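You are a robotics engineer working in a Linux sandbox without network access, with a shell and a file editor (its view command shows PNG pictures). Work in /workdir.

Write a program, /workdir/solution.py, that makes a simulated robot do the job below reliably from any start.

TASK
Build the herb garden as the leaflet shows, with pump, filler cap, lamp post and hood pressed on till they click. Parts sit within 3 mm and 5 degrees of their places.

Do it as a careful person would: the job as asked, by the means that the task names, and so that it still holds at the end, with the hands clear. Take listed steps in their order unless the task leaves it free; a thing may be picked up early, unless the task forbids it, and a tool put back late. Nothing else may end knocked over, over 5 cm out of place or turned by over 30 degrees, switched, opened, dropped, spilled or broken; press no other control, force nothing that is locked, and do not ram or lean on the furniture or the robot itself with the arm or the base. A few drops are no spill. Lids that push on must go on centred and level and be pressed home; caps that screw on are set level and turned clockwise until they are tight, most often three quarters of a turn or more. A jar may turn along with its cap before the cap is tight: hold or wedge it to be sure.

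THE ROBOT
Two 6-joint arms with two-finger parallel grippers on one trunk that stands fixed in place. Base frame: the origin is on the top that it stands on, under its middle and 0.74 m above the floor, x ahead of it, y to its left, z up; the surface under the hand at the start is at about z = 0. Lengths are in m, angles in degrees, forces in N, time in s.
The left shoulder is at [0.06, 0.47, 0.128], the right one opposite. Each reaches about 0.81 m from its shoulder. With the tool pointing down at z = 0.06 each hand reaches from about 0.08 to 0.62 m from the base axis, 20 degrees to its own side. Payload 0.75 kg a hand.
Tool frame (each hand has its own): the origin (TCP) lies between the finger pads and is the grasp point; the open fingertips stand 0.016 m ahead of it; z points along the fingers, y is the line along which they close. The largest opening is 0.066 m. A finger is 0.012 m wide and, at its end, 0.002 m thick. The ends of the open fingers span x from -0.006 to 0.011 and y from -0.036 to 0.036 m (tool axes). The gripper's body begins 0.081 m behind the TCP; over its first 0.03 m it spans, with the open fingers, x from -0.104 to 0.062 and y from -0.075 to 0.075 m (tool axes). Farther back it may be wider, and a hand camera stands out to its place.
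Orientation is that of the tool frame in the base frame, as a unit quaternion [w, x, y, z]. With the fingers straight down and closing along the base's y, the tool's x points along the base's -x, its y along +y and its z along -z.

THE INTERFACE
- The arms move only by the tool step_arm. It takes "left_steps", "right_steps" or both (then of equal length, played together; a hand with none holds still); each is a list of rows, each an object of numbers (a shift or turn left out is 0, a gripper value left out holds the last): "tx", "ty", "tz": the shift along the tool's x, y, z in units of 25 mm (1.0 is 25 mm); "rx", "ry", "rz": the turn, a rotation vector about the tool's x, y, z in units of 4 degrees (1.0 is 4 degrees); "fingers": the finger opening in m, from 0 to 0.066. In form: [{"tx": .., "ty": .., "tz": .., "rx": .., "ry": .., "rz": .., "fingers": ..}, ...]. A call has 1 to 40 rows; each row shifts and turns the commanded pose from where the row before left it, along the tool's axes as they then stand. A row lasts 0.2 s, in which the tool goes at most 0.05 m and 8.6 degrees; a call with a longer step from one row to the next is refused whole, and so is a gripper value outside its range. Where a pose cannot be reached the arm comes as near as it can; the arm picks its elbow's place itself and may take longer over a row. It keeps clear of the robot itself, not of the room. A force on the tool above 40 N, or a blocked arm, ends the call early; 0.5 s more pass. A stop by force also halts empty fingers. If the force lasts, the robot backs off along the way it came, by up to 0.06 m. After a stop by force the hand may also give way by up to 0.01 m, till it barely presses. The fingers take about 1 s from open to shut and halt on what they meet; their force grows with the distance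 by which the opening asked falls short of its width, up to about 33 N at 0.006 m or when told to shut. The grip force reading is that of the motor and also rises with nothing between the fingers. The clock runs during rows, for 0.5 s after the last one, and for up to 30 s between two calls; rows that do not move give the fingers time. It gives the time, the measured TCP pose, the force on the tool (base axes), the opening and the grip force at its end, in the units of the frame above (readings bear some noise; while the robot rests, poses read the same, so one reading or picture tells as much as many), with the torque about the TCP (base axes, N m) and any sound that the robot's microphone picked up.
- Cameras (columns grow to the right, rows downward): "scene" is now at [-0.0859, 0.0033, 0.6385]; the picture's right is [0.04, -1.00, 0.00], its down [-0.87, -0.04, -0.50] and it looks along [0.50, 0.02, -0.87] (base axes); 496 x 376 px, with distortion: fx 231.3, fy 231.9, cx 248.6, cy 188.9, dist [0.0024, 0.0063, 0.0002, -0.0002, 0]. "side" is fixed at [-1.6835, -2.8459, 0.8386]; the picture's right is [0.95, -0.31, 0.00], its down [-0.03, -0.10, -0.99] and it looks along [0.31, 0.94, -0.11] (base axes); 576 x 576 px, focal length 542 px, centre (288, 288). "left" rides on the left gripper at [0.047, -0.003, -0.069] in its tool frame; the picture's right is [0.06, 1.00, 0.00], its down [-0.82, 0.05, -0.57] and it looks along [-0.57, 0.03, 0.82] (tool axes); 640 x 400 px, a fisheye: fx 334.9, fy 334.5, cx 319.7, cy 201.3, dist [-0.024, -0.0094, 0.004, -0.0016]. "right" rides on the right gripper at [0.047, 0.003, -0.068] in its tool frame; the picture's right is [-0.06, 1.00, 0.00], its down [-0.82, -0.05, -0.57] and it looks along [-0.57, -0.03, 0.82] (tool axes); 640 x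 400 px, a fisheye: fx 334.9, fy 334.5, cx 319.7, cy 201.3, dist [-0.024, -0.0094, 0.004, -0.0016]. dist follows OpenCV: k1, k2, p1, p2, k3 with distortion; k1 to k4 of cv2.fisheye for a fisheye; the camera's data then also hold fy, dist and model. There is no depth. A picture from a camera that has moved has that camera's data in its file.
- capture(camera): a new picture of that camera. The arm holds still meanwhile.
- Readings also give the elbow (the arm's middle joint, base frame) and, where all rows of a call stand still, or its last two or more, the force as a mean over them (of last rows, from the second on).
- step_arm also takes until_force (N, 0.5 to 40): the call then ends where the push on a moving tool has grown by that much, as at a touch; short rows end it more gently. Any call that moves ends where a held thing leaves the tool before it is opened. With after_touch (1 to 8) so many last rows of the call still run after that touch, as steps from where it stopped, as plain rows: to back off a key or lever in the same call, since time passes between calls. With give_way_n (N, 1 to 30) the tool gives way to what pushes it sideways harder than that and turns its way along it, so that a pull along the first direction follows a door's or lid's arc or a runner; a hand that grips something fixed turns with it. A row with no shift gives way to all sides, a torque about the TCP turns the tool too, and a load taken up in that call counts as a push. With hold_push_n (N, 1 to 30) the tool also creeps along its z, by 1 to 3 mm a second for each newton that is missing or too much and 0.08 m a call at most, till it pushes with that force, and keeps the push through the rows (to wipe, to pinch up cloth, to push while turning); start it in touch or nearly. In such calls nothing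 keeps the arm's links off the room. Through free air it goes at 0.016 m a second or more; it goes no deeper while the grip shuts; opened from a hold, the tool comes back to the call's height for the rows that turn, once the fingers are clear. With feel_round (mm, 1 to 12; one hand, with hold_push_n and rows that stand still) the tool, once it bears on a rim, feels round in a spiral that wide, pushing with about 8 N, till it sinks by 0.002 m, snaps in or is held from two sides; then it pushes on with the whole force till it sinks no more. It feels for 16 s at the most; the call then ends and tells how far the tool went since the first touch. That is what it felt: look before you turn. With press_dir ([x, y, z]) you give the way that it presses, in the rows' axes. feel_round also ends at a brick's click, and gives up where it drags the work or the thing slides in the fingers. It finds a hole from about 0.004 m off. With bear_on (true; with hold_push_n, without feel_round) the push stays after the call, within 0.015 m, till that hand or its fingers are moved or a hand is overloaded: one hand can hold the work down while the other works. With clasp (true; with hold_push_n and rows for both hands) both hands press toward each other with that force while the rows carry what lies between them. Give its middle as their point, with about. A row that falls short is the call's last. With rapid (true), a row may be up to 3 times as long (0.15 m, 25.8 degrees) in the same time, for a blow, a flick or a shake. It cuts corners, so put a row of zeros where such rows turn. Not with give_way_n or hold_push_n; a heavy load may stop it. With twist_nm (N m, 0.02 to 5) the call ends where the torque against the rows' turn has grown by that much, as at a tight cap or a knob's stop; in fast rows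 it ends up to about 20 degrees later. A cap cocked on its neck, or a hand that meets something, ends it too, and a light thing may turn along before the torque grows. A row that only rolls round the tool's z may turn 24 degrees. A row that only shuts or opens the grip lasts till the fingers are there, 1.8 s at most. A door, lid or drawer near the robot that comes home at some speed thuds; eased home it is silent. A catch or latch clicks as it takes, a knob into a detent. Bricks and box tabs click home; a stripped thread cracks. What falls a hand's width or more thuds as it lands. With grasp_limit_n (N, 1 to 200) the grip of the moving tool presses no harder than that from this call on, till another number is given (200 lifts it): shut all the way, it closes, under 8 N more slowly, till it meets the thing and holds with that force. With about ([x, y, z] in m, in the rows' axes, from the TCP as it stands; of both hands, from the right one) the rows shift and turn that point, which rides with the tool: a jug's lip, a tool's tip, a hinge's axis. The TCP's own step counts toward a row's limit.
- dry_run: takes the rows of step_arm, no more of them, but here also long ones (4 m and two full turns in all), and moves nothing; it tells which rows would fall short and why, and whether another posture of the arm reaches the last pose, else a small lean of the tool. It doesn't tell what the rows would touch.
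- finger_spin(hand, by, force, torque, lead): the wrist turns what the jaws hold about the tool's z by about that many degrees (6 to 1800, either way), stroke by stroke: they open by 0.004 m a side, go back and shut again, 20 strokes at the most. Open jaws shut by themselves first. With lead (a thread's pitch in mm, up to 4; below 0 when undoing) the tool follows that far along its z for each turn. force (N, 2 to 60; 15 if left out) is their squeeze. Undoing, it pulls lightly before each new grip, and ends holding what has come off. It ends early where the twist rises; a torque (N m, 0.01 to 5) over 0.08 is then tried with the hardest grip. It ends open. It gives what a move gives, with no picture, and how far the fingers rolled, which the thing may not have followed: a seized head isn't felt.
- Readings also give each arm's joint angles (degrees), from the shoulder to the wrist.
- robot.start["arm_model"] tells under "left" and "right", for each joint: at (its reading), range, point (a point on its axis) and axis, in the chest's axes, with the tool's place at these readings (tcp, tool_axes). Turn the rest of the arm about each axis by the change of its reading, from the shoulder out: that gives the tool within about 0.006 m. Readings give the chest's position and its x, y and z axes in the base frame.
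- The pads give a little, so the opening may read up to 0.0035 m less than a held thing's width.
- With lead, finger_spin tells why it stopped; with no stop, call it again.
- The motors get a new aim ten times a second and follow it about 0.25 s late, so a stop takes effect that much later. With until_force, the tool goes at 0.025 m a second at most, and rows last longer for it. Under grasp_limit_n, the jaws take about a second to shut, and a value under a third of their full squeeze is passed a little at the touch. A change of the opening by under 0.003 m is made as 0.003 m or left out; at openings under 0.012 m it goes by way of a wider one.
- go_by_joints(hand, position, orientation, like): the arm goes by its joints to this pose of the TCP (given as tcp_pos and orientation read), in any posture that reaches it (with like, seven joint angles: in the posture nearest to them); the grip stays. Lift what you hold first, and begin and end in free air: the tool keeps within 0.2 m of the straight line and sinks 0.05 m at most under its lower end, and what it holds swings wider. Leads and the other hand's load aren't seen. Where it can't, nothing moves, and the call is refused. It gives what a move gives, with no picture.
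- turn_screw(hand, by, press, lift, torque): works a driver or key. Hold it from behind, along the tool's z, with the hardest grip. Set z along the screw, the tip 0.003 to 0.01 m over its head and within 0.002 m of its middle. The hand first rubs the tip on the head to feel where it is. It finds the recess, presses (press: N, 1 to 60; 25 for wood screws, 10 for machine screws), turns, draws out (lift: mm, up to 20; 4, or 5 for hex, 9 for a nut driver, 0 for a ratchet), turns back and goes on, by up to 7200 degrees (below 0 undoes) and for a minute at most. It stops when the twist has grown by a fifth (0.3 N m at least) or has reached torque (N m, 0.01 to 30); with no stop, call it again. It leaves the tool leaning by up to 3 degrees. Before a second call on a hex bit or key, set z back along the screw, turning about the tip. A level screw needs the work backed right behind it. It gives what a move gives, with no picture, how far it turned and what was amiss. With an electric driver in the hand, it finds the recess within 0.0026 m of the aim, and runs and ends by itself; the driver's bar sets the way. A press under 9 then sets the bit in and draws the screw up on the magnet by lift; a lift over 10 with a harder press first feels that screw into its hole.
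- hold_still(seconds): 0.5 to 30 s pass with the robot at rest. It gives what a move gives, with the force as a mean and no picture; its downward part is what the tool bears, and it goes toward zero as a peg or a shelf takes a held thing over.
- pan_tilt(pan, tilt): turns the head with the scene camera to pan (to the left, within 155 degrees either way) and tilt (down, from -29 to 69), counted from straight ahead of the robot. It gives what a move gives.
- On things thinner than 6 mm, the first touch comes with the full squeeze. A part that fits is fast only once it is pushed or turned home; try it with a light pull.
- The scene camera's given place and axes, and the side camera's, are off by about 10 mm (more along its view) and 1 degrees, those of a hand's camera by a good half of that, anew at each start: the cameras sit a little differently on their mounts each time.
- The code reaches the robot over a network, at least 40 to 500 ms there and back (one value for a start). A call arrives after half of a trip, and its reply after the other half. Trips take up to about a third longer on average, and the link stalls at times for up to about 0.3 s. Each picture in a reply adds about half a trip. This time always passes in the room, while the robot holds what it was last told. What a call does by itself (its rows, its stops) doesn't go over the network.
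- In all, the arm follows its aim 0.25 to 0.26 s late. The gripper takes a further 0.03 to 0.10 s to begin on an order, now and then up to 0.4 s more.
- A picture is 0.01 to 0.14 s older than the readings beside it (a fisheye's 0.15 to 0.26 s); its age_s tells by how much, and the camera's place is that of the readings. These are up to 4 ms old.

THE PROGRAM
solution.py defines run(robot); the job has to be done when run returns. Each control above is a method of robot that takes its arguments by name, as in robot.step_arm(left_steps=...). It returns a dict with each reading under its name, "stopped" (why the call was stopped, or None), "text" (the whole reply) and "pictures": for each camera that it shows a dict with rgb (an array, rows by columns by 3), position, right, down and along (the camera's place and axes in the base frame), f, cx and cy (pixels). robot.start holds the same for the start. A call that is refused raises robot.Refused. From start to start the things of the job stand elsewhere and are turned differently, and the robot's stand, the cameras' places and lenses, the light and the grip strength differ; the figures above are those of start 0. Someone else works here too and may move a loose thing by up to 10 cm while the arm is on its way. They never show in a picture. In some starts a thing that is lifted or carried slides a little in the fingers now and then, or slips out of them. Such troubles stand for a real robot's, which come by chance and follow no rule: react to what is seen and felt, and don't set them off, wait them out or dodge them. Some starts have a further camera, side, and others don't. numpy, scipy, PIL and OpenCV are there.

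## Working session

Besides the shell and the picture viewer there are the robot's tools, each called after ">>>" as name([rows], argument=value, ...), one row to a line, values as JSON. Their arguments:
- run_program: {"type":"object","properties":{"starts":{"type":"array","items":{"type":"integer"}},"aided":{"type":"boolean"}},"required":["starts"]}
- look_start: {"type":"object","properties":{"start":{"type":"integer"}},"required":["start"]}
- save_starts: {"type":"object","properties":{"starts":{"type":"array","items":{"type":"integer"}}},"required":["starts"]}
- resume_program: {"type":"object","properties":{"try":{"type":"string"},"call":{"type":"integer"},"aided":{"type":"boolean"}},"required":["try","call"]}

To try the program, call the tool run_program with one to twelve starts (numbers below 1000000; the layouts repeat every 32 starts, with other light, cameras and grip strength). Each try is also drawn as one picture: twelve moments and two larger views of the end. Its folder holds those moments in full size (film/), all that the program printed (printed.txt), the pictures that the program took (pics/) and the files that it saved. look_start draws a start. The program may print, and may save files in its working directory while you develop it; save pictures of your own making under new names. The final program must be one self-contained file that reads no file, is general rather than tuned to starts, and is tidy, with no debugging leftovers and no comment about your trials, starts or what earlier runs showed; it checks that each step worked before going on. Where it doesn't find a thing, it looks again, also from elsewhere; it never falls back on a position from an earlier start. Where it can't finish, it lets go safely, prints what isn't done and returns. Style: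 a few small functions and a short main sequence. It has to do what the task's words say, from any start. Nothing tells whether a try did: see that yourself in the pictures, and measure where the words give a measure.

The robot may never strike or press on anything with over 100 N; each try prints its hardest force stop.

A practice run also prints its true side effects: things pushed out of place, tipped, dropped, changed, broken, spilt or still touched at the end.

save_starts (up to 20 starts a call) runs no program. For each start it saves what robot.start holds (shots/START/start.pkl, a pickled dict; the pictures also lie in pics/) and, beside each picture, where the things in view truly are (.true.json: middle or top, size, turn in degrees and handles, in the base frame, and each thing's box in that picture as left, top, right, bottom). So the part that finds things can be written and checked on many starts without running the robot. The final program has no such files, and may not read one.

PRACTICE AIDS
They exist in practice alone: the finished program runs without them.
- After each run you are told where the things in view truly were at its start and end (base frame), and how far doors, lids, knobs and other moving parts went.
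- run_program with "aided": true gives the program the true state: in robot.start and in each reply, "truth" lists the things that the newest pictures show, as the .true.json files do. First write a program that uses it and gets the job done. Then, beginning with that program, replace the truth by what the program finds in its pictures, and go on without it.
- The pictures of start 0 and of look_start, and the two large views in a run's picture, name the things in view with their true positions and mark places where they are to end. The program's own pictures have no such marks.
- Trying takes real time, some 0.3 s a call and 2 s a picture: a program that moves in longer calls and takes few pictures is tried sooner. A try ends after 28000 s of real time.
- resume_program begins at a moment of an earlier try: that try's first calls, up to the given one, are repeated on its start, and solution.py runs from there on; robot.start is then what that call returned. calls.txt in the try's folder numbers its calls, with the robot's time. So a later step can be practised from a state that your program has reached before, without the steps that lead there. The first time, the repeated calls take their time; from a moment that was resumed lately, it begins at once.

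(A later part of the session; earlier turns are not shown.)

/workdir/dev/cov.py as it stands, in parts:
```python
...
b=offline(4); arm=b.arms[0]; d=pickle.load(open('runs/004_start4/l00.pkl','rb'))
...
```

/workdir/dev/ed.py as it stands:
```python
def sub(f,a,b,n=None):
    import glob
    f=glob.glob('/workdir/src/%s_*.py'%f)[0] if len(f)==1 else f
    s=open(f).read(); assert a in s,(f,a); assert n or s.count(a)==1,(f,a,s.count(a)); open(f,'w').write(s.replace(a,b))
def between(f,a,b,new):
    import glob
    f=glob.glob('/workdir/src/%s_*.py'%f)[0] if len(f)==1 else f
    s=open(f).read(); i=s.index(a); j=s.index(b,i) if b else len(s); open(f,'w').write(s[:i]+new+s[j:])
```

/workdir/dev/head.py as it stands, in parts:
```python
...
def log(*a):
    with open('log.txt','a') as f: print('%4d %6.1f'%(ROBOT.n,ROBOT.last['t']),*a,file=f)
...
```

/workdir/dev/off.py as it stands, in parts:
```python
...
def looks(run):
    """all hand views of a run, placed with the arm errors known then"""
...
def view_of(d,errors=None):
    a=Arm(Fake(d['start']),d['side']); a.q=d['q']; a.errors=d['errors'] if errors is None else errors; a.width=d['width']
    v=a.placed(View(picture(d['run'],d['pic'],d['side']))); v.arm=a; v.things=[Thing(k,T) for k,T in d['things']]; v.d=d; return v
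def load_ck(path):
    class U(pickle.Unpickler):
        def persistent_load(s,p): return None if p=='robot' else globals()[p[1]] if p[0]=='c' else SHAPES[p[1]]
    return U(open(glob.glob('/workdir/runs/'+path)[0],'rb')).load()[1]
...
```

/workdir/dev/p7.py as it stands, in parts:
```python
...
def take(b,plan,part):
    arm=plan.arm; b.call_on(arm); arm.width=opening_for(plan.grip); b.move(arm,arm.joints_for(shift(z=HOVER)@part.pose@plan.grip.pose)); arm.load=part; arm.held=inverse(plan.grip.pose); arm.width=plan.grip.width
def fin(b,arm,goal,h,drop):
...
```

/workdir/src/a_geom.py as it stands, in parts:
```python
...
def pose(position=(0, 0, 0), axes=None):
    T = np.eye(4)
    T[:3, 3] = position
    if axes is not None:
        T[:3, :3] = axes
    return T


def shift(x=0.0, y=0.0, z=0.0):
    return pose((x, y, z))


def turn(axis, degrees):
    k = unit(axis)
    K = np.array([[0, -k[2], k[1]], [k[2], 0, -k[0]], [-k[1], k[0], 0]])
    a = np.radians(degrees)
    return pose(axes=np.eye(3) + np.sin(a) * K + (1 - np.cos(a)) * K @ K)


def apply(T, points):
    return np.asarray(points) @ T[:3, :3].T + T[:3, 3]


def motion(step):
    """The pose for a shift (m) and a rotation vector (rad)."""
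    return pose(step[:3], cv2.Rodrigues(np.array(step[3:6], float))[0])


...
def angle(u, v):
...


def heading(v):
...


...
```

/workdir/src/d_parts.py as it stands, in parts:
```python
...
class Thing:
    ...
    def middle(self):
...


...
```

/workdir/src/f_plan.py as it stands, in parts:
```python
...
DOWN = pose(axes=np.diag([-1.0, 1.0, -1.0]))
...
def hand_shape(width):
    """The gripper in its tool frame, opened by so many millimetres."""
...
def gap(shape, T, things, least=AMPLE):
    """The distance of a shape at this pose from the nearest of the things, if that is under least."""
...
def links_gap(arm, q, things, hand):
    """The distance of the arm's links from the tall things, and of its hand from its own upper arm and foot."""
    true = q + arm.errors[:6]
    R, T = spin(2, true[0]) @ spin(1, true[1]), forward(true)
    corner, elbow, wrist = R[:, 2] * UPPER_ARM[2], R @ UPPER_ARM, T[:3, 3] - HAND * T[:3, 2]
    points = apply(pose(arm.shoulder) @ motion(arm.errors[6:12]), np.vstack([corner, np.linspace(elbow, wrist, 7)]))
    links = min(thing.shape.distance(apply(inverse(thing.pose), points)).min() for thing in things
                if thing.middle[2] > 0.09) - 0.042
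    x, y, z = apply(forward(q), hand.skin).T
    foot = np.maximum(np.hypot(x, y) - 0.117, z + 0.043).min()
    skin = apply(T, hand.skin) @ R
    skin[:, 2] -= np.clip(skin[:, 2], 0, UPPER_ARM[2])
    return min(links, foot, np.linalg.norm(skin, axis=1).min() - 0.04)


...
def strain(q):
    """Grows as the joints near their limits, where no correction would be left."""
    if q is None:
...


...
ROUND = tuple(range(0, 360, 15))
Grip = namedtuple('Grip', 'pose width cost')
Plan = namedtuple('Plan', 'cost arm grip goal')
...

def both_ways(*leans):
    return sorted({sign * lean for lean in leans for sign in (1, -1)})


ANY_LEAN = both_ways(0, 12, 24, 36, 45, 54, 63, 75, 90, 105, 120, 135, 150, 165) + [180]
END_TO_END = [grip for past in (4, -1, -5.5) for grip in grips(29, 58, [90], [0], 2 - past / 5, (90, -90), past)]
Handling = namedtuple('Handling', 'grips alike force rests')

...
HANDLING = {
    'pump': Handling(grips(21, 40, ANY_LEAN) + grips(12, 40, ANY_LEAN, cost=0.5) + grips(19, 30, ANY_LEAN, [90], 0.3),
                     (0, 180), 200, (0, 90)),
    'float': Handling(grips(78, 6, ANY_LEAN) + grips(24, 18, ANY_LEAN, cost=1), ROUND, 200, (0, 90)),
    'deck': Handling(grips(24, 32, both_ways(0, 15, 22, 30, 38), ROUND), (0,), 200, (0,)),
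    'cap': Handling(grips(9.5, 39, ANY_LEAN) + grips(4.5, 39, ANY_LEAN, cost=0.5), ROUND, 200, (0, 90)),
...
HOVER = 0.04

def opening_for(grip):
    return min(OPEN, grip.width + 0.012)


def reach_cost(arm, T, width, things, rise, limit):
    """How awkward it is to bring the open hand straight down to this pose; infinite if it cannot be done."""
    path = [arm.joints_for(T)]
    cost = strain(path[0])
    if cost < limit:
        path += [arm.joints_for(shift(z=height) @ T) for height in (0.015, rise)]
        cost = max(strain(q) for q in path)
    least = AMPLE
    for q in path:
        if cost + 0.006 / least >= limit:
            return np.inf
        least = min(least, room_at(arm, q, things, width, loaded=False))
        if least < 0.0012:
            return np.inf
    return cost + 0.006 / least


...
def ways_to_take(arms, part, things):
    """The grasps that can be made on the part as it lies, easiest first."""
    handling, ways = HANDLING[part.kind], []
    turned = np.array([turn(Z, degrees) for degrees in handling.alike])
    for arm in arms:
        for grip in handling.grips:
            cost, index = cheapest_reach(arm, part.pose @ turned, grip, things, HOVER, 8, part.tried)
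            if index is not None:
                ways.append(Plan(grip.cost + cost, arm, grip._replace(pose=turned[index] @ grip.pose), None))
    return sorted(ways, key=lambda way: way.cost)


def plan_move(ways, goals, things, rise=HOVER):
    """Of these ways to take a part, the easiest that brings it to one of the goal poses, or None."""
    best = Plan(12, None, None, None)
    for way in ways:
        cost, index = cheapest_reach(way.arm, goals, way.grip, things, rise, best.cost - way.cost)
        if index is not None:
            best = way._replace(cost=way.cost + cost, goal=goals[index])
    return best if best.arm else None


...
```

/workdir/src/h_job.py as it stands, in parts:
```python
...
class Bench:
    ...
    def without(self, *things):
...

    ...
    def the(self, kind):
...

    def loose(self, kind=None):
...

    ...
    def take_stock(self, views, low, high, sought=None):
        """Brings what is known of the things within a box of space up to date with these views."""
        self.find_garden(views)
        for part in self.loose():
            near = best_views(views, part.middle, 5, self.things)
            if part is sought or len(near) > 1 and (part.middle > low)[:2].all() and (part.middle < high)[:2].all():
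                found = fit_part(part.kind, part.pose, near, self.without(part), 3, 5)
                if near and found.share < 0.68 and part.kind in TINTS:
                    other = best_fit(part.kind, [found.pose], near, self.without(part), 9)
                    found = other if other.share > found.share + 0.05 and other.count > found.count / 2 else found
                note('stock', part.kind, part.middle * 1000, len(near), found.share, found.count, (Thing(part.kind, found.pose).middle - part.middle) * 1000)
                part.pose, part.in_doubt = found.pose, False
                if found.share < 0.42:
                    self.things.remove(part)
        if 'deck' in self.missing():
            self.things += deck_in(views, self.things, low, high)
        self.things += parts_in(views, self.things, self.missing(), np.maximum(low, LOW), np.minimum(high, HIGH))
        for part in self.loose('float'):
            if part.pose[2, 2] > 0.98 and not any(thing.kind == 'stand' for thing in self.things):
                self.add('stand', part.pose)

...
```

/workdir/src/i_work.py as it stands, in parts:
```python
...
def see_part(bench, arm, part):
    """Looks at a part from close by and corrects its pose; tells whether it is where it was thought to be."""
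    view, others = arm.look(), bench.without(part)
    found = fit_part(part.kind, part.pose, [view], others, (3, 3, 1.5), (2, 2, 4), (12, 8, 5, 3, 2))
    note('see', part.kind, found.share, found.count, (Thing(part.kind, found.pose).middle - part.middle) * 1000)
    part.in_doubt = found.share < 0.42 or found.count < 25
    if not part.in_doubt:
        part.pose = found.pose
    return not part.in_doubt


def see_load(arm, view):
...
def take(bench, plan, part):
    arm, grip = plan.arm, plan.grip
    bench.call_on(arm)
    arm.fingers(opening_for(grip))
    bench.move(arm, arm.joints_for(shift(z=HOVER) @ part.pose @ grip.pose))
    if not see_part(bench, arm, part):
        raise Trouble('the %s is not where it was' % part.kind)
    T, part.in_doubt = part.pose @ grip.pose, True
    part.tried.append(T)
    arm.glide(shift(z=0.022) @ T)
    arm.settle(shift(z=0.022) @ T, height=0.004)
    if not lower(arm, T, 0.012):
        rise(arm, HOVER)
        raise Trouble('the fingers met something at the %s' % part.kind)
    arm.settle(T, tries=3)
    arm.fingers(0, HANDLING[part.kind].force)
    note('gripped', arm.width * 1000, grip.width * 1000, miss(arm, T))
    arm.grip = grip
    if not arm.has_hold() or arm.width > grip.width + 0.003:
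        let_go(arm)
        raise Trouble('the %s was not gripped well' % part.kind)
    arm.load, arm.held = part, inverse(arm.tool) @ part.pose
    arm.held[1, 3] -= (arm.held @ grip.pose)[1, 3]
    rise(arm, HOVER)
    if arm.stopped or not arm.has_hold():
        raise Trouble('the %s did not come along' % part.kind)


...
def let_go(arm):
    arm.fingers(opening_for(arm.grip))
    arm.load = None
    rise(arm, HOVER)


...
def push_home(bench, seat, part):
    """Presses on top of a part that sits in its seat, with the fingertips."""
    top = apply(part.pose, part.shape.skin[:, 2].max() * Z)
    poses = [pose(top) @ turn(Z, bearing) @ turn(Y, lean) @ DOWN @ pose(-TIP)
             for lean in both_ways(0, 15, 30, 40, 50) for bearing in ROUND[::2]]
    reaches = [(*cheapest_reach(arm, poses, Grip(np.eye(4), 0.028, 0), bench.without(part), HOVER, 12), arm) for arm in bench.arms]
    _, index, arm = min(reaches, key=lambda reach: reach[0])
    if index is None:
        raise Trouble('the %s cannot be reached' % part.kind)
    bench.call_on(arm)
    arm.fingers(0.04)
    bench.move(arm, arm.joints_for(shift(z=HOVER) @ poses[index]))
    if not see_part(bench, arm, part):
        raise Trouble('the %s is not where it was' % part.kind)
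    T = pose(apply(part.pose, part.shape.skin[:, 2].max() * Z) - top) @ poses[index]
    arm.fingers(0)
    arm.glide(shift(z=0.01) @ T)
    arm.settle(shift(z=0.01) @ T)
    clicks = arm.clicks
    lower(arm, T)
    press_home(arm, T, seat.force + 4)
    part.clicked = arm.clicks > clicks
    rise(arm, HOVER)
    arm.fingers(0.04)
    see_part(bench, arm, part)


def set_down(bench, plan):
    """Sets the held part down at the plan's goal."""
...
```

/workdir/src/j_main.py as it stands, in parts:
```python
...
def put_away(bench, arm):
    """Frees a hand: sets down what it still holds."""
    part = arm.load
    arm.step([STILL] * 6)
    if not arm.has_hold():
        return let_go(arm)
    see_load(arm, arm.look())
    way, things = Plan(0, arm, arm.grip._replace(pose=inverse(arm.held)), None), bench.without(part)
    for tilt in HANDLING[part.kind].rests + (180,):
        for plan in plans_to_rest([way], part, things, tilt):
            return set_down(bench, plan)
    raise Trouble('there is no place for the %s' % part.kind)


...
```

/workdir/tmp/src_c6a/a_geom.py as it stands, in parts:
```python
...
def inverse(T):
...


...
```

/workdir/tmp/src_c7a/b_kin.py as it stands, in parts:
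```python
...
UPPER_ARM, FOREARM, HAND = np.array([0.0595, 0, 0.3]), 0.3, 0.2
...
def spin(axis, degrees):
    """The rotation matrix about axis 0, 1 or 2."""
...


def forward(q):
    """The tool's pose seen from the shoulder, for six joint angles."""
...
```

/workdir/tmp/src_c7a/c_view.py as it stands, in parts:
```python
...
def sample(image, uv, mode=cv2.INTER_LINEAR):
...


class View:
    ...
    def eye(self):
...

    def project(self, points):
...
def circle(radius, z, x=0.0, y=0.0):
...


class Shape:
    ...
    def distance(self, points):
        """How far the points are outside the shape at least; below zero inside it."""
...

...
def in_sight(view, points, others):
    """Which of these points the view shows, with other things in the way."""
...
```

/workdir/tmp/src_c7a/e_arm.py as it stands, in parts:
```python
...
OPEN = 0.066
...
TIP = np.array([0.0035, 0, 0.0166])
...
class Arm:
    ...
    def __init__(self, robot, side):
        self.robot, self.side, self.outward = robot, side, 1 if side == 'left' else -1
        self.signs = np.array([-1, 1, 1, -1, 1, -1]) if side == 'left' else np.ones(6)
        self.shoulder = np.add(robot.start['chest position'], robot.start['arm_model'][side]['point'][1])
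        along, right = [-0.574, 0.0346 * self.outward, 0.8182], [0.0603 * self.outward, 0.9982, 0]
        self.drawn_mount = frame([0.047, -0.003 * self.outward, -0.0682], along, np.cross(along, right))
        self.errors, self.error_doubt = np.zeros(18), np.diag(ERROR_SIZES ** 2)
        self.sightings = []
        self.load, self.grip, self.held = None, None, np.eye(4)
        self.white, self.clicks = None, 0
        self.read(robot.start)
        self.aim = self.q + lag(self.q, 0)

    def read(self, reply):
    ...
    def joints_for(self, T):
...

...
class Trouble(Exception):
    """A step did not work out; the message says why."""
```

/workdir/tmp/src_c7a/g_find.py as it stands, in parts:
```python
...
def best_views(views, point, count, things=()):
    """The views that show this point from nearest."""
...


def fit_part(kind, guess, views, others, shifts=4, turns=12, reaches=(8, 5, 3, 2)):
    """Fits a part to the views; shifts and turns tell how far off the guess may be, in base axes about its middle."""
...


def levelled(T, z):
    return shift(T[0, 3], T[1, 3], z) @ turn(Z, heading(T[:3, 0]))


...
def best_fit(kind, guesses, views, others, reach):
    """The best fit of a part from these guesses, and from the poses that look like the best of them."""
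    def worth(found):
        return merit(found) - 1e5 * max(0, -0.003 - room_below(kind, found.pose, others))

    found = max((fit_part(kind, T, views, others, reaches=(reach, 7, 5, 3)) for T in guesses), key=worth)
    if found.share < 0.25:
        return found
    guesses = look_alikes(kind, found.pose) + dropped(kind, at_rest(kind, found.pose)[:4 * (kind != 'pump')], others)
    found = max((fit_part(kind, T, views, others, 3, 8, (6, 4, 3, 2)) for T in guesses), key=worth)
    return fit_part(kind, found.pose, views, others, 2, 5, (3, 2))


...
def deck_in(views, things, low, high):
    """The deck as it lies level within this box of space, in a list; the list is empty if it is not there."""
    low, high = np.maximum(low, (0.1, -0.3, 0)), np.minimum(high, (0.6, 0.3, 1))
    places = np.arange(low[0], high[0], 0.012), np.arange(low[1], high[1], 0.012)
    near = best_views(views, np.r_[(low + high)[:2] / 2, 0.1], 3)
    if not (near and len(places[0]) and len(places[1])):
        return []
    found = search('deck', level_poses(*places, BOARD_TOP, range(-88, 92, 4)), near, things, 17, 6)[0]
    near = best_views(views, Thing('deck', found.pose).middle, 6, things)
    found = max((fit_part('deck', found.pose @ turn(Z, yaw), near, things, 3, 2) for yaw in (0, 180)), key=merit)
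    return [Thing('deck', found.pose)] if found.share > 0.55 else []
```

View /workdir/tmp/a.png

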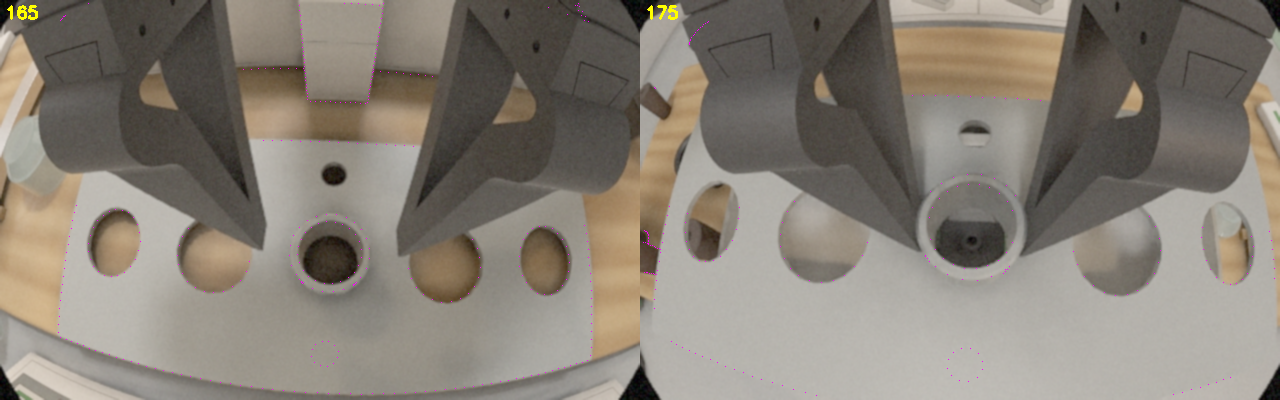

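```bash
cd /workdir; python - <<'E'
exec(open('dev/ed.py').read())
sub('g','''def levelled(T, z):''','''# Parts with the same outline either way round: the turn between the two ways, the face with a hollow, and rings across that.
HOLLOWS = {'cap': (shift(z=0.014) @ turn(X, 180), -Z, [circle(radius, 0) for radius in (4, 9, 13, 16)]),
           'deck': (turn(Z, 180), Z, [circle(radius, 12, -43) for radius in (1, 4, 8, 11)])}


def right_way_round(kind, T, views, others):
    """This pose of a part, or the one with the same outline if that has the hollow where the views show it."""
    if kind not in HOLLOWS:
        return T
    over, face, rings = HOLLOWS[kind]

    def hollowness(T):
        points = apply(T, rings)
        shades = [np.log(1 + sample(view.image, view.project(points))) for view in views
                  if angle(view.eye - points[0, 0], T[:3, :3] @ face) < 63
                  and in_sight(view, np.vstack(points), [Thing(kind, T), *others]).all()]
        return sum(min(np.abs(np.diff(shade, axis=0)).mean() - 0.08, 0.08) for shade in shades)

    return max(T, T @ over, key=hollowness)


def levelled(T, z):''')
sub('g','''    return fit_part(kind, found.pose, views, others, 2, 5, (3, 2))''','''    return fit_part(kind, right_way_round(kind, found.pose, views, others), views, others, 2, 5, (3, 2))''')
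sub('g','''    found = max((fit_part('deck', found.pose @ turn(Z, yaw), near, things, 3, 2) for yaw in (0, 180)), key=merit)
    return [Thing('deck', found.pose)] if found.share > 0.55 else []''','''    found = fit_part('deck', found.pose, near, things, 3, 2)
    return [Thing('deck', right_way_round('deck', found.pose, views, things))] if found.share > 0.55 else []''')
sub('h','''part.pose, part.in_doubt = found.pose, False''','''part.pose, part.in_doubt = right_way_round(part.kind, found.pose, near, self.without(part)), False''')
sub('i','''    if not part.in_doubt:
        part.pose = found.pose
    return not part.in_doubt
''','''    if not part.in_doubt:
        part.pose = right_way_round(part.kind, found.pose, [view], others)
        part.in_doubt = part.pose is not found.pose
    return not part.in_doubt
''')
between('f','    R, T = spin(2, true[0])','    x, y, z = apply(forward(q)','''    R, T = spin(2, true[0]) @ spin(1, true[1]), forward(true)
    corner, elbow, wrist = R[:, 2] * UPPER_ARM[2], R @ UPPER_ARM, T[:3, 3] - HAND * T[:3, 2]
    points = np.vstack([corner + 0.055 * R[:, 1], corner - 0.055 * R[:, 1], corner, np.linspace(elbow, wrist, 7)])
    points, radii = apply(pose(arm.shoulder) @ motion(arm.errors[6:12]), points), [0.02] * 2 + [0.042] * 8
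    links = min((thing.shape.distance(apply(inverse(thing.pose), points)) - radii).min() for thing in things
                if thing.middle[2] > 0.09)
''')
sub('i','''    arm.load, arm.held = part, inverse(arm.tool) @ part.pose
''','''    arm.load, arm.held, arm.source = part, inverse(arm.tool) @ part.pose, part.pose
''')
sub('e','''self.load, self.grip, self.held = None, None, np.eye(4)''','''self.load, self.grip, self.held, self.source = None, None, np.eye(4), None''')
sub('j','''    raise Trouble('there is no place for the %s' % part.kind)''','''    return set_down(bench, way._replace(goal=arm.source))''')
sub('j','''sets down what it still holds."""''','''sets what it still holds down in the open, or else back where it came from."""''')
E
cat > dev/w7.py <<'E'
exec(open('/workdir/dev/off.py').read())
for run in sorted(glob.glob('/workdir/runs/016*')+glob.glob('/workdir/runs/020*')):
    run=run.split('/')[-1]; L=looks(run)
    try: b=load_ck(run+'/ck_s-1.pkl'); cap=b.the('cap')
    except Exception as e: print(run,'none'); continue
    vs=[view_of(d,b.arms[d['side']=='right'].errors) for n,d in L.items() if n<70]; out=[]
    for p in (cap,b.the('deck')):
        over,face,rings=HOLLOWS[p.kind]; near=best_views(vs,p.middle,5,b.things) if p is cap else vs
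        T=right_way_round(p.kind,p.pose,near,b.without(p)); T2=right_way_round(p.kind,p.pose@over,near,b.without(p))
        out+=[p.kind,round(angle(T[:3,2],Z)),round(heading(T[:3,0])),np.allclose(T,T2)]
    for U in (T,T@over):
        P=apply(U,rings); out.append(np.array([np.abs(np.diff(np.log(1+sample(v.image,v.project(P))),axis=0)).mean() for v in vs if angle(v.eye-P[0,0],Z)<63 and in_sight(v,np.vstack(P),b.things).all()]))
    print(run,*out)
E
python dev/w7.py; dev/seg 020_start64 365 420 'lower\|cand' 150 | head -20;  dev/seg 020_start71 370 420 'lower\|cand' 150 | tail
```

```text
016_start32 cap 2 -1 True deck 0 0 True [0.49 0.6  0.37 0.64 0.56 0.35 0.43 0.26 0.47] [0.01]
016_start36 cap 1 0 True deck 0 0 True [0.62 0.66 0.4  0.53 0.73 0.52 0.89] [0.01 0.01]
016_start40 cap 1 -2 True deck 0 1 True [0.43 0.59 0.38 0.7  0.48 0.72 0.4  0.73] []
016_start42 cap 2 2 True deck 0 1 True [0.43 0.35 0.37 0.2  0.41 0.68 0.64 0.74 0.36 1.07] []
016_start49 cap 1 2 True deck 0 0 True [0.53 0.57 0.66 0.45 0.77 0.58 0.49 0.63 0.35 0.74] []
016_start52 cap 44 58 True deck 1 0 True [0.6  0.56 0.53 0.82 0.67 0.48 0.85 0.31 0.98] [0.01 0.01 0.23]
016_start53 cap 2 -1 True deck 0 0 True [0.56 0.48 0.54 0.3  0.64 0.64 0.77 0.2  0.45 0.9 ] []
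016_start60 none
020_start64 cap 2 -130 True deck 0 0 True [0.45 0.54 0.3  0.51 0.58 0.75 0.82 0.59 0.87] []
020_start65 cap 39 1 True deck 0 1 True [0.63 0.36 0.49 0.25 0.5  0.74 0.46 0.81 0.4  0.77] []
020_start69 cap 1 -67 True deck 0 0 True [0.6  0.5  0.6  0.52 0.79 0.62 0.58 0.87 0.48 0.82] [0.01 0.   0.01]
020_start71 cap 2 -131 True deck 0 0 True [0.48 0.42 0.35 0.62 0.61 0.74 0.44 0.8 ] [0.01 0.01 0.01]
020_start72 cap 2 -149 True deck 0 0 True [0.46 0.55 0.33 0.61 0.6  0.49 0.94] [0.01 0.01 0.01 0.01]
020_start75 cap 2 -5 True deck 0 0 True [0.49 0.72 0.25 0.43 0.82 0.65 0.55 0.77 0.47 0.82] []
020_start78 cap 2 -88 True deck 0 -1 True [0.71 0.67 0.5  0.47 0.42 0.61 0.46 0.8  1.01 0.35 0.36 0.67 0.97] []
020_start84 cap 43 70 True deck 0 0 True [0.48 0.7  0.63 0.79 0.6  0.63 0.8  0.24 0.28 0.61 0.99] []
020_start92 cap 178 153 True deck 0 -1 True [0.54 0.48 0.58 0.39 0.57 0.66 0.51 0.72 0.19 0.19 0.38 0.75] []
020_start95 cap 2 -54 True deck 0 0 True [0.61 0.49 0.66 0.44 0.68 0.65 0.44 0.59 0.31 0.66] [0.01 0.01]
366 above [-0.52 -0.09 48.91]
367 load plug 0.68 85 [-0.26 0. 0.11 0.13 0.25 0.38]
367 base deck 0.87 46 [-0.26 0.11 -0.02 0. -0. -0.19]
369 above [-0.01 -0.29 49.91]
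377 see plug 0.72 71 [-0.71 0.62 1.85]
377 off seat plug 0.95 1.85 2.44 False
377 CHECKPOINT s9
377 ===== plug 56 drop 0.01 from [235.02 459.37 11.03] tilt 86.17 left 4.54 leans 11.17 75.01
379 see plug 0.77 111 [0.4 -1.25 -0.22]
383 gripped 27.4 28.4 [0.13 -0.6 -0.78]
386 load plug 0.85 88 [-0.86 -0.07 -0.44 0.26 -0.12 -0.35]
386 base deck 0.85 27 [1.81 -2.55 0.37 -0.04 -0.01 0.16]
387 above [-0.27 -0.13 44.44]
388 load plug 0.84 87 [-0.07 0.15 -2.54 0.1 2.44 0.12]
388 base deck 1.0 29 [0.02 -0.07 0.01 -0. -0. 0.09]
389 above [-0.36 -0.16 45.77]
398 see plug 0.81 69 [-0.99 0.3 0.41]
398 off seat plug 1.03 0.41 1.8 False
398 CHECKPOINT s10
398 TROUBLE the plug cannot be reached
395 CHECKPOINT s10
395 TROUBLE the plug cannot be reached
408 garden deck 0.0 0 [0. 0. -0. 0. -0. 0.]
408 stock plug [190.66 542.02 12.53] 5 0.72 465 [-0.12 1.22 1.16]
408 look_for plug 6 []
408 TROUBLE the plug cannot be reached
420 garden deck 0.0 0 [0. 0. -0. 0. -0. 0.]
420 stock plug [190.53 543.24 13.69] 5 0.7 475 [-0.31 -0.13 -0.27]
420 look_for plug 6 []
420 TROUBLE the plug cannot be reached
```

```bash
cd /workdir; cat > dev/w8.py <<'E'
exec(open('/workdir/dev/off.py').read())
for run in sys.argv[1:]:
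    b=load_ck(run+'/ck_s10.pkl'); p=b.loose('plug')[0]; things=b.without(p); arm=b.arms[0]
    print(run,p.middle*1000,p.pose[:3,2],'base',(arm.shoulder+arm.errors[6:9])*1000,arm.errors[:6],'fixed',b.things[0].pose[:3,3]*1000,'board',apply(b.the('board').pose,[-.16,.43,0])*1000)
    ways=ways_to_take(b.arms,p,things); print(len(ways),[(round(w.cost,1),w.grip.width) for w in ways[:10]]); R=[]
    for g in HANDLING[p.kind].grips:
        for d in ROUND:
            T=p.pose@turn(Z,d)@g.pose; q=arm.joints_for(T)
            if T[2,2]<-0.2 and strain(q)<9:
                h=hand_shape(round(1000*opening_for(g))); x,y,z=apply(forward(q),h.skin).T; foot=np.maximum(np.hypot(x, y) - 0.117, z + 0.043).min()
                l=links_gap(arm,q,things,h); m=min((gap(h,T,[t]),t.kind,things.index(t)) for t in things)
                R.append((min(l,m[0])*1000,g.width,g.cost,T[:3,2],T[:3,1],'foot %.1f links %.1f %s%d %.1f'%(foot*1000,l*1000,m[1],m[2],m[0]*1000),round(strain(q),1)))
    for r in sorted(R,key=lambda r:-r[0])[:8]: print(*r[1:])
E
python dev/w8.py 020_start64 020_start71
```

```text
020_start64 [185.26 455.43  11.69] [-0.01  1.    0.02] base [ 58.22 459.91 129.52] [-1.26  0.16 -0.11  3.85  1.45 -0.37] fixed [-10.37  -8.62   0.  ] board [179.2  421.23   0.  ]
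0 []
0.058 3.1 [-0.51  0.01 -0.86] [-0.01  1.    0.02] foot 11.0 links 11.0 board10 -0.7 0.1
0.058 3.1 [-0.27  0.02 -0.96] [-0.01  1.    0.02] foot 9.5 links 9.5 board10 -0.8 0.3
0.058 2.2 [-0.27  0.02 -0.96] [-0.01  1.    0.02] foot 8.0 links 8.0 board10 -0.9 0.3
0.058 3.1 [-0.71  0.01 -0.7 ] [-0.01  1.    0.02] foot 12.0 links 12.0 board10 -1.3 0.1
0.058 2.2 [-0.51  0.01 -0.86] [-0.01  1.    0.02] foot 8.7 links 8.7 board10 -1.5 0.1
0.058 1.2 [-0.27  0.02 -0.96] [-0.01  1.    0.02] foot 5.5 links 5.5 board10 -3.5 0.3
0.028399999999999998 0.0 [-0.49 -0.25 -0.84] [ 0.86  0.02 -0.51] foot -3.7 links -3.7 fixed0 -3.4 0.2
0.026 1 [-0.49 -0.25 -0.84] [ 0.86  0.02 -0.51] foot -3.8 links -3.8 fixed0 -3.3 0.2
020_start71 [190.66 542.02  12.53] [-0.05  1.    0.02] base [ 63.47 483.68 129.71] [-1.19 -0.08 -0.17  4.71  1.23  4.3 ] fixed [ 4.86 14.57  0.  ] board [185.72 496.41   0.  ]
0 []
0.026 1 [-0.43 -0.   -0.9 ] [ 0.9   0.05 -0.43] foot -1.9 links -1.9 fixed0 -0.2 0.2
0.058 3.1 [ 0.08  0.02 -1.  ] [-0.05  1.    0.02] foot -2.4 links -2.4 fixed8 -2.9 1.3
0.058 2.2 [ 0.08  0.02 -1.  ] [-0.05  1.    0.02] foot -3.2 links -3.2 fixed8 -3.0 1.5
0.058 3.1 [-0.18  0.01 -0.98] [-0.05  1.    0.02] foot 11.5 links 11.5 fixed1 -3.4 0.3
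0.058 2.2 [-0.18  0.01 -0.98] [-0.05  1.    0.02] foot 7.9 links 7.9 fixed1 -3.5 0.3
0.058 1.2 [-0.18  0.01 -0.98] [-0.05  1.    0.02] foot 3.0 links 3.0 fixed1 -3.5 0.4
0.026 1 [-0.65 -0.02 -0.76] [ 0.76  0.05 -0.65] foot 1.7 links 1.7 fixed0 -4.2 0.1
0.058 1.2 [-0.43 -0.   -0.9 ] [-0.05  1.    0.02] foot 13.8 links 13.8 fixed1 -4.9 0.2
```

```bash
cd /workdir; python - <<'E'
exec(open('dev/ed.py').read())
between('f',"Grip = namedtuple",'def both_ways','''Grip = namedtuple('Grip', 'pose width opening cost')
Plan = namedtuple('Plan', 'cost arm grip goal')


def grips(height, width, leans, bearings=(0,), cost=0.0, rolls=(0,), past=4, slack=12):
    """Grasps with the fingertips just past a point of the part's upright, leaning about the line of closing."""
    return [Grip(shift(z=height / 1000) @ turn(Z, bearing) @ turn(Y, lean) @ DOWN @ turn(Z, roll) @ pose(past / 1000 * Z - TIP),
                 width / 1000, min(OPEN, (width + slack) / 1000), cost) for bearing in bearings for lean in leans for roll in rolls]


''')
between('f',"END_TO_END =",'Handling = namedtuple','''# For a plug that lies in a tight corner: shallow grasps, and those from end to end.
LAST_RESORTS = (grips(27, 26, both_ways(63, 75, 90, 105, 120), (0, 7.5), 2.5, past=-1, slack=8)
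                + [grip for past in (4, -1, -5) for grip in grips(29, 58, [90], [0], 3 - past / 4, (90, -90), past)])
''')
sub('f','END_TO_END','LAST_RESORTS')
between('f','def opening_for','def reach_cost','')
sub('f','opening_for(grip)','grip.opening')
sub('i','opening_for(grip)','grip.opening')
sub('i','opening_for(arm.grip)','arm.grip.opening')
sub('i','Grip(np.eye(4), 0.028, 0)','Grip(np.eye(4), 0, 0.04, 0)')
sub('f','things, HOVER, 8, part.tried)','things, HOVER, 10, part.tried)')
sub('f','best = Plan(12, None','best = Plan(16, None')
sub('f','- 0.117, z + 0.043','- 0.114, z + 0.045')
E
sed -i 's/opening_for(g)/g.opening/; s/0.117, z + 0.043/0.114, z + 0.045/' dev/w8.py; sed -i 's/opening_for(plan.grip)/plan.grip.opening/' dev/p7.py
sed -i 's/^def load_ck(path):/def load_ck(path,old=False):\n    Grip.__new__.__defaults__=(0,)/' dev/off.py; python dev/w8.py 020_start64 020_start71
```

```text
020_start64 [185.26 455.43  11.69] [-0.01  1.    0.02] base [ 58.22 459.91 129.52] [-1.26  0.16 -0.11  3.85  1.45 -0.37] fixed [-10.37  -8.62   0.  ] board [179.2  421.23   0.  ]
3 [(np.float64(8.0), 0.026), (np.float64(8.2), 0.026), (np.float64(9.2), 0.026)]
0.026 2.5 [-0.51  0.01 -0.86] [-0.86 -0.02  0.51] foot 1.9 links 1.9 fixed0 2.8 0.1
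0.026 2.5 [-0.49 -0.25 -0.84] [ 0.86  0.02 -0.51] foot 3.1 links 3.1 fixed0 1.9 0.2
0.026 2.5 [-0.51  0.01 -0.86] [ 0.86  0.02 -0.51] foot 1.4 links 1.4 fixed0 2.8 0.1
0.026 2.5 [-0.45 -0.44 -0.78] [ 0.86  0.02 -0.51] foot 2.2 links 2.2 fixed0 0.9 0.2
0.026 2.5 [-0.61  0.01 -0.79] [ 0.79  0.02 -0.61] foot 2.6 links 2.6 fixed0 0.7 0.1
0.026 2.5 [-0.61  0.01 -0.79] [-0.79 -0.02  0.61] foot 3.1 links 3.1 fixed0 0.7 0.1
0.026 2.5 [-0.59 -0.25 -0.77] [ 0.79  0.02 -0.61] foot 5.7 links 5.7 fixed0 -0.2 0.1
0.026 2.5 [-0.6   0.27 -0.76] [-0.79 -0.02  0.61] foot -0.5 links -0.5 fixed0 -0.4 0.1
020_start71 [190.66 542.02  12.53] [-0.05  1.    0.02] base [ 63.47 483.68 129.71] [-1.19 -0.08 -0.17  4.71  1.23  4.3 ] fixed [ 4.86 14.57  0.  ] board [185.72 496.41   0.  ]
3 [(np.float64(5.6), 0.026), (np.float64(7.3), 0.026), (np.float64(9.9), 0.026)]
0.026 2.5 [-0.43 -0.   -0.9 ] [ 0.9   0.05 -0.43] foot 4.5 links 4.5 fixed0 5.1 0.2
0.026 2.5 [-0.55 -0.01 -0.84] [ 0.84  0.05 -0.55] foot 7.9 links 7.9 fixed0 2.9 0.1
0.026 2.5 [-0.54  0.25 -0.8 ] [ 0.84  0.05 -0.55] foot 1.3 links 1.3 fixed0 1.8 0.1
0.026 2.5 [-0.65 -0.02 -0.76] [ 0.76  0.05 -0.65] foot 8.7 links 8.7 fixed0 0.8 0.1
0.026 2.5 [-0.64  0.24 -0.73] [ 0.76  0.05 -0.65] foot 2.3 links 2.3 fixed0 -0.2 0.1
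0.026 1 [-0.43 -0.   -0.9 ] [ 0.9   0.05 -0.43] foot 1.1 links 1.1 fixed0 -0.2 0.2
0.026 2.5 [-0.74 -0.02 -0.67] [ 0.67  0.04 -0.74] foot 9.7 links 9.7 fixed0 -1.1 0.1
0.026 2.5 [-0.31  0.   -0.95] [ 0.95  0.05 -0.31] foot -2.2 links -2.2 fixed0 7.5 0.2
```

```bash
cd /workdir; export OMP_NUM_THREADS=1 OPENBLAS_NUM_THREADS=1; (python dev/p7.py $(seq 0 2 30) > tmp/p1 2>&1 &  python dev/p7.py $(seq 1 2 31) > tmp/p2 2>&1 &) ; for r in 72 75 78 92 95; do echo "== $r"; grep -E "TROUBLE|>>|rest|press .* 1$|off seat (post|hood|dome)" runs/020_start$r/log.txt | sed 's/^ *\([0-9]*\) *[0-9.]* /\1 /; s/  */ /g; s/ None//; s/\[ /[/g; s/ \]/]/g; s/the commanded pose is now.*//' | cut -c1-150; done
```

```text
== 72
63 ===== rest pump from [482.48 228.66 30.73] tilt 89.83 left 1.24 tilt 90.0 [572.16 439.69 15.5] leans 0.17 0.0
82 ===== rest pump from [555.43 454.99 13.19] tilt 89.15 left 2.68 tilt 0.0 [555. 455. 0.5] leans 44.15 45.0
125 >> step_arm {} heard: snap
125 press 18.0 [-0.14 0.28 -0.31] [2.5 -4.1 20.7] 1
203 >> step_arm {} heard: snap
203 press 12.0 [-0.09 0.27 -0.54] [1.4 -0.5 13.7] 1
395 TROUBLE the plug cannot be reached
408 ===== rest plug from [156.75 378.13 13.21] tilt 86.69 left 5.87 tilt 87.0 [469.1 388.23 27.64] leans 22.89 18.0
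469 off seat dome 0.29 -0.25 0.2 False
489 off seat dome 0.06 0.22 0.16 False
514 off seat dome 1.26 0.59 0.35 False
534 off seat dome 1.23 0.92 0.58 False
556 >> step_arm {} heard: snap
556 press 18.0 [0.01 0.16 3.26] [0.4 2.3 19.8] 1
560 off seat post 0.87 0.64 3.31 True
583 >> step_arm {} heard: snap
583 press 18.0 [-0.06 -1.44 -0.01] [-1. -1.7 17.1] 1
587 off seat hood 1.59 1.93 0.76 True
== 75
69 ===== rest pump from [478.01 342.61 31.46] tilt 88.5 left 3.46 tilt 0.0 [555. 455. 0.5] leans 34.5 54.0
127 >> step_arm {} heard: snap
127 press 18.0 [-1.98 -0.25 -1.55] [-1.3 -0.2 21.5] 1
207 >> step_arm {} heard: snap
207 press 12.0 [0.05 0.24 -1.26] [-0.4 -2.3 17.2] 1
434 off seat dome 0.64 0.25 0.37 False
454 off seat dome 1.0 0.29 0.22 False
473 off seat dome 0.87 -0.34 0.83 False
494 off seat dome 0.9 -0.59 1.44 False
517 >> step_arm {} heard: snap
517 press 18.0 [0.44 -0.03 -1.21] [1.8 4.1 22.3] 1
521 off seat post 0.63 -0.47 2.43 True
521 ===== rest hood from [384.07 -388.2 29.18] tilt 0.85 right 0.72 tilt 0.0 [375.9 -335.44 17.5] leans 0.85 0.0
578 >> step_arm {} heard: snap
578 press 24.0 [-0.11 0.9 -1.12] [0.5 0.9 28.1] 1
582 off seat hood 0.94 1.28 2.43 True
== 78
69 ===== rest pump from [481.9 423.75 31.37] tilt 90.91 left 3.53 tilt 0.0 [570. 470. 0.5] leans 36.91 54.0
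107 >> step_arm {} heard: snap
107 press 18.0 [-1.4 0.43 -1.35] [0.9 -1.4 23.3] 1
184 >> step_arm {} heard: snap
184 press 12.0 [0.36 0.32 -0.63] [2.8 -2.3 18.7] 1
198 TROUBLE out of reach
211 TROUBLE the pot is not where it was
448 off seat dome 0.43 -0.06 0.19 False
474 off seat dome 0.32 0.13 0.36 False
500 off seat dome 0.3 0.35 0.36 False
524 off seat dome 1.26 -0.3 0.72 False
547 >> step_arm {} heard: snap
547 press 18.0 [0.38 -0.37 1.43] [2.1 0.9 18.5] 1
551 off seat post 0.21 0.71 2.2 True
577 >> step_arm {} heard: snap
577 press 24.0 [0.38 0.01 -1.1] [0.9 2.1 22.5] 1
581 off seat hood 1.52 0.67 1.38 True
== 92
69 ===== rest pump from [349.7 453.22 18.35] tilt 129.44 left 1.54 tilt 90.0 [601.74 424.23 15.5] leans 24.62 15.0
78 >> step_arm {} stopped in row 11 (left hand): the held thing left the tool; 
78 TROUBLE the left arm was stopped on its way
114 >> step_arm {} heard: snap
114 press 12.0 [-1.58 0.26 -2.77] [-1.2 1. 19.] 1
168 ===== rest cap from [576.92 335.39 8.01] tilt 178.28 left 8.67 tilt 90.0 [438.95 359.22 35.24] leans 43.67 46.92
208 >> step_arm {} heard: snap
208 press 12.0 [-0.09 0.46 0.06] [-0.7 -3.2 14.9] 1
276 ===== rest pot from [253.1 522.41 24.25] tilt 179.13 left 4.52 tilt 78.0 [442.43 390.91 31.07] leans 44.78 57.0
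320 TROUBLE the plug is not where it was
462 off seat dome 0.95 0.29 0.26 False
481 off seat dome 0.59 0.54 0.21 False
503 off seat dome 0.78 0.02 0.41 False
525 off seat dome 0.33 0.22 0.36 False
554 >> step_arm {} heard: snap
554 press 18.0 [0.09 -0.39 1.6] [0.4 2. 21.2] 1
558 off seat post 0.16 0.62 0.42 True
558 ===== rest hood from [489.39 -385.54 29.03] tilt 0.53 right 0.71 tilt 0.0 [391.03 -361.63 17.5] leans 0.53 0.0
604 >> step_arm {} heard: snap
604 press 18.0 [0.11 0.33 0.24] [-0.5 -2. 15.8] 1
608 off seat hood 0.5 2.22 1.62 True
== 95
69 ===== rest pump from [479.14 330.91 30.74] tilt 90.49 left 2.36 tilt 90.0 [468.17 470.9 15.5] leans 14.56 15.0
86 ===== rest pump from [451. 484.52 14.43] tilt 93.47 left 1.2 tilt 90.0 [471.9 477.96 15.5] leans 3.47 0.0
103 ===== rest pump from [451.21 484.77 14.97] tilt 90.32 left 4.66 tilt 0.0 [450. 485. 0.5] leans 45.32 45.0
146 >> step_arm {} heard: snap
146 press 24.0 [0.06 -0.38 0.2] [2.7 -5.1 25.3] 1
223 >> step_arm {} heard: snap
223 press 12.0 [0.07 0.07 -0.58] [1.1 -1.9 14.6] 1
313 TROUBLE the pot is not where it was
465 off seat dome 0.7 -0.23 0.29 False
485 off seat dome 0.42 0.23 0.05 False
506 off seat dome 1.47 0.19 0.66 False
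525 off seat dome 0.32 -0.05 1.2 False
547 >> step_arm {} heard: snap
547 press 18.0 [0.58 0.51 -0.97] [1.8 4.3 22.4] 1
551 off seat post 0.52 -0.0 0.65 True
611 >> step_arm {} heard: snap
611 press 18.0 [0.28 -0.27 -1.09] [1.4 1.6 20.9] 1
615 off seat hood 2.17 1.0 0.93 True
```

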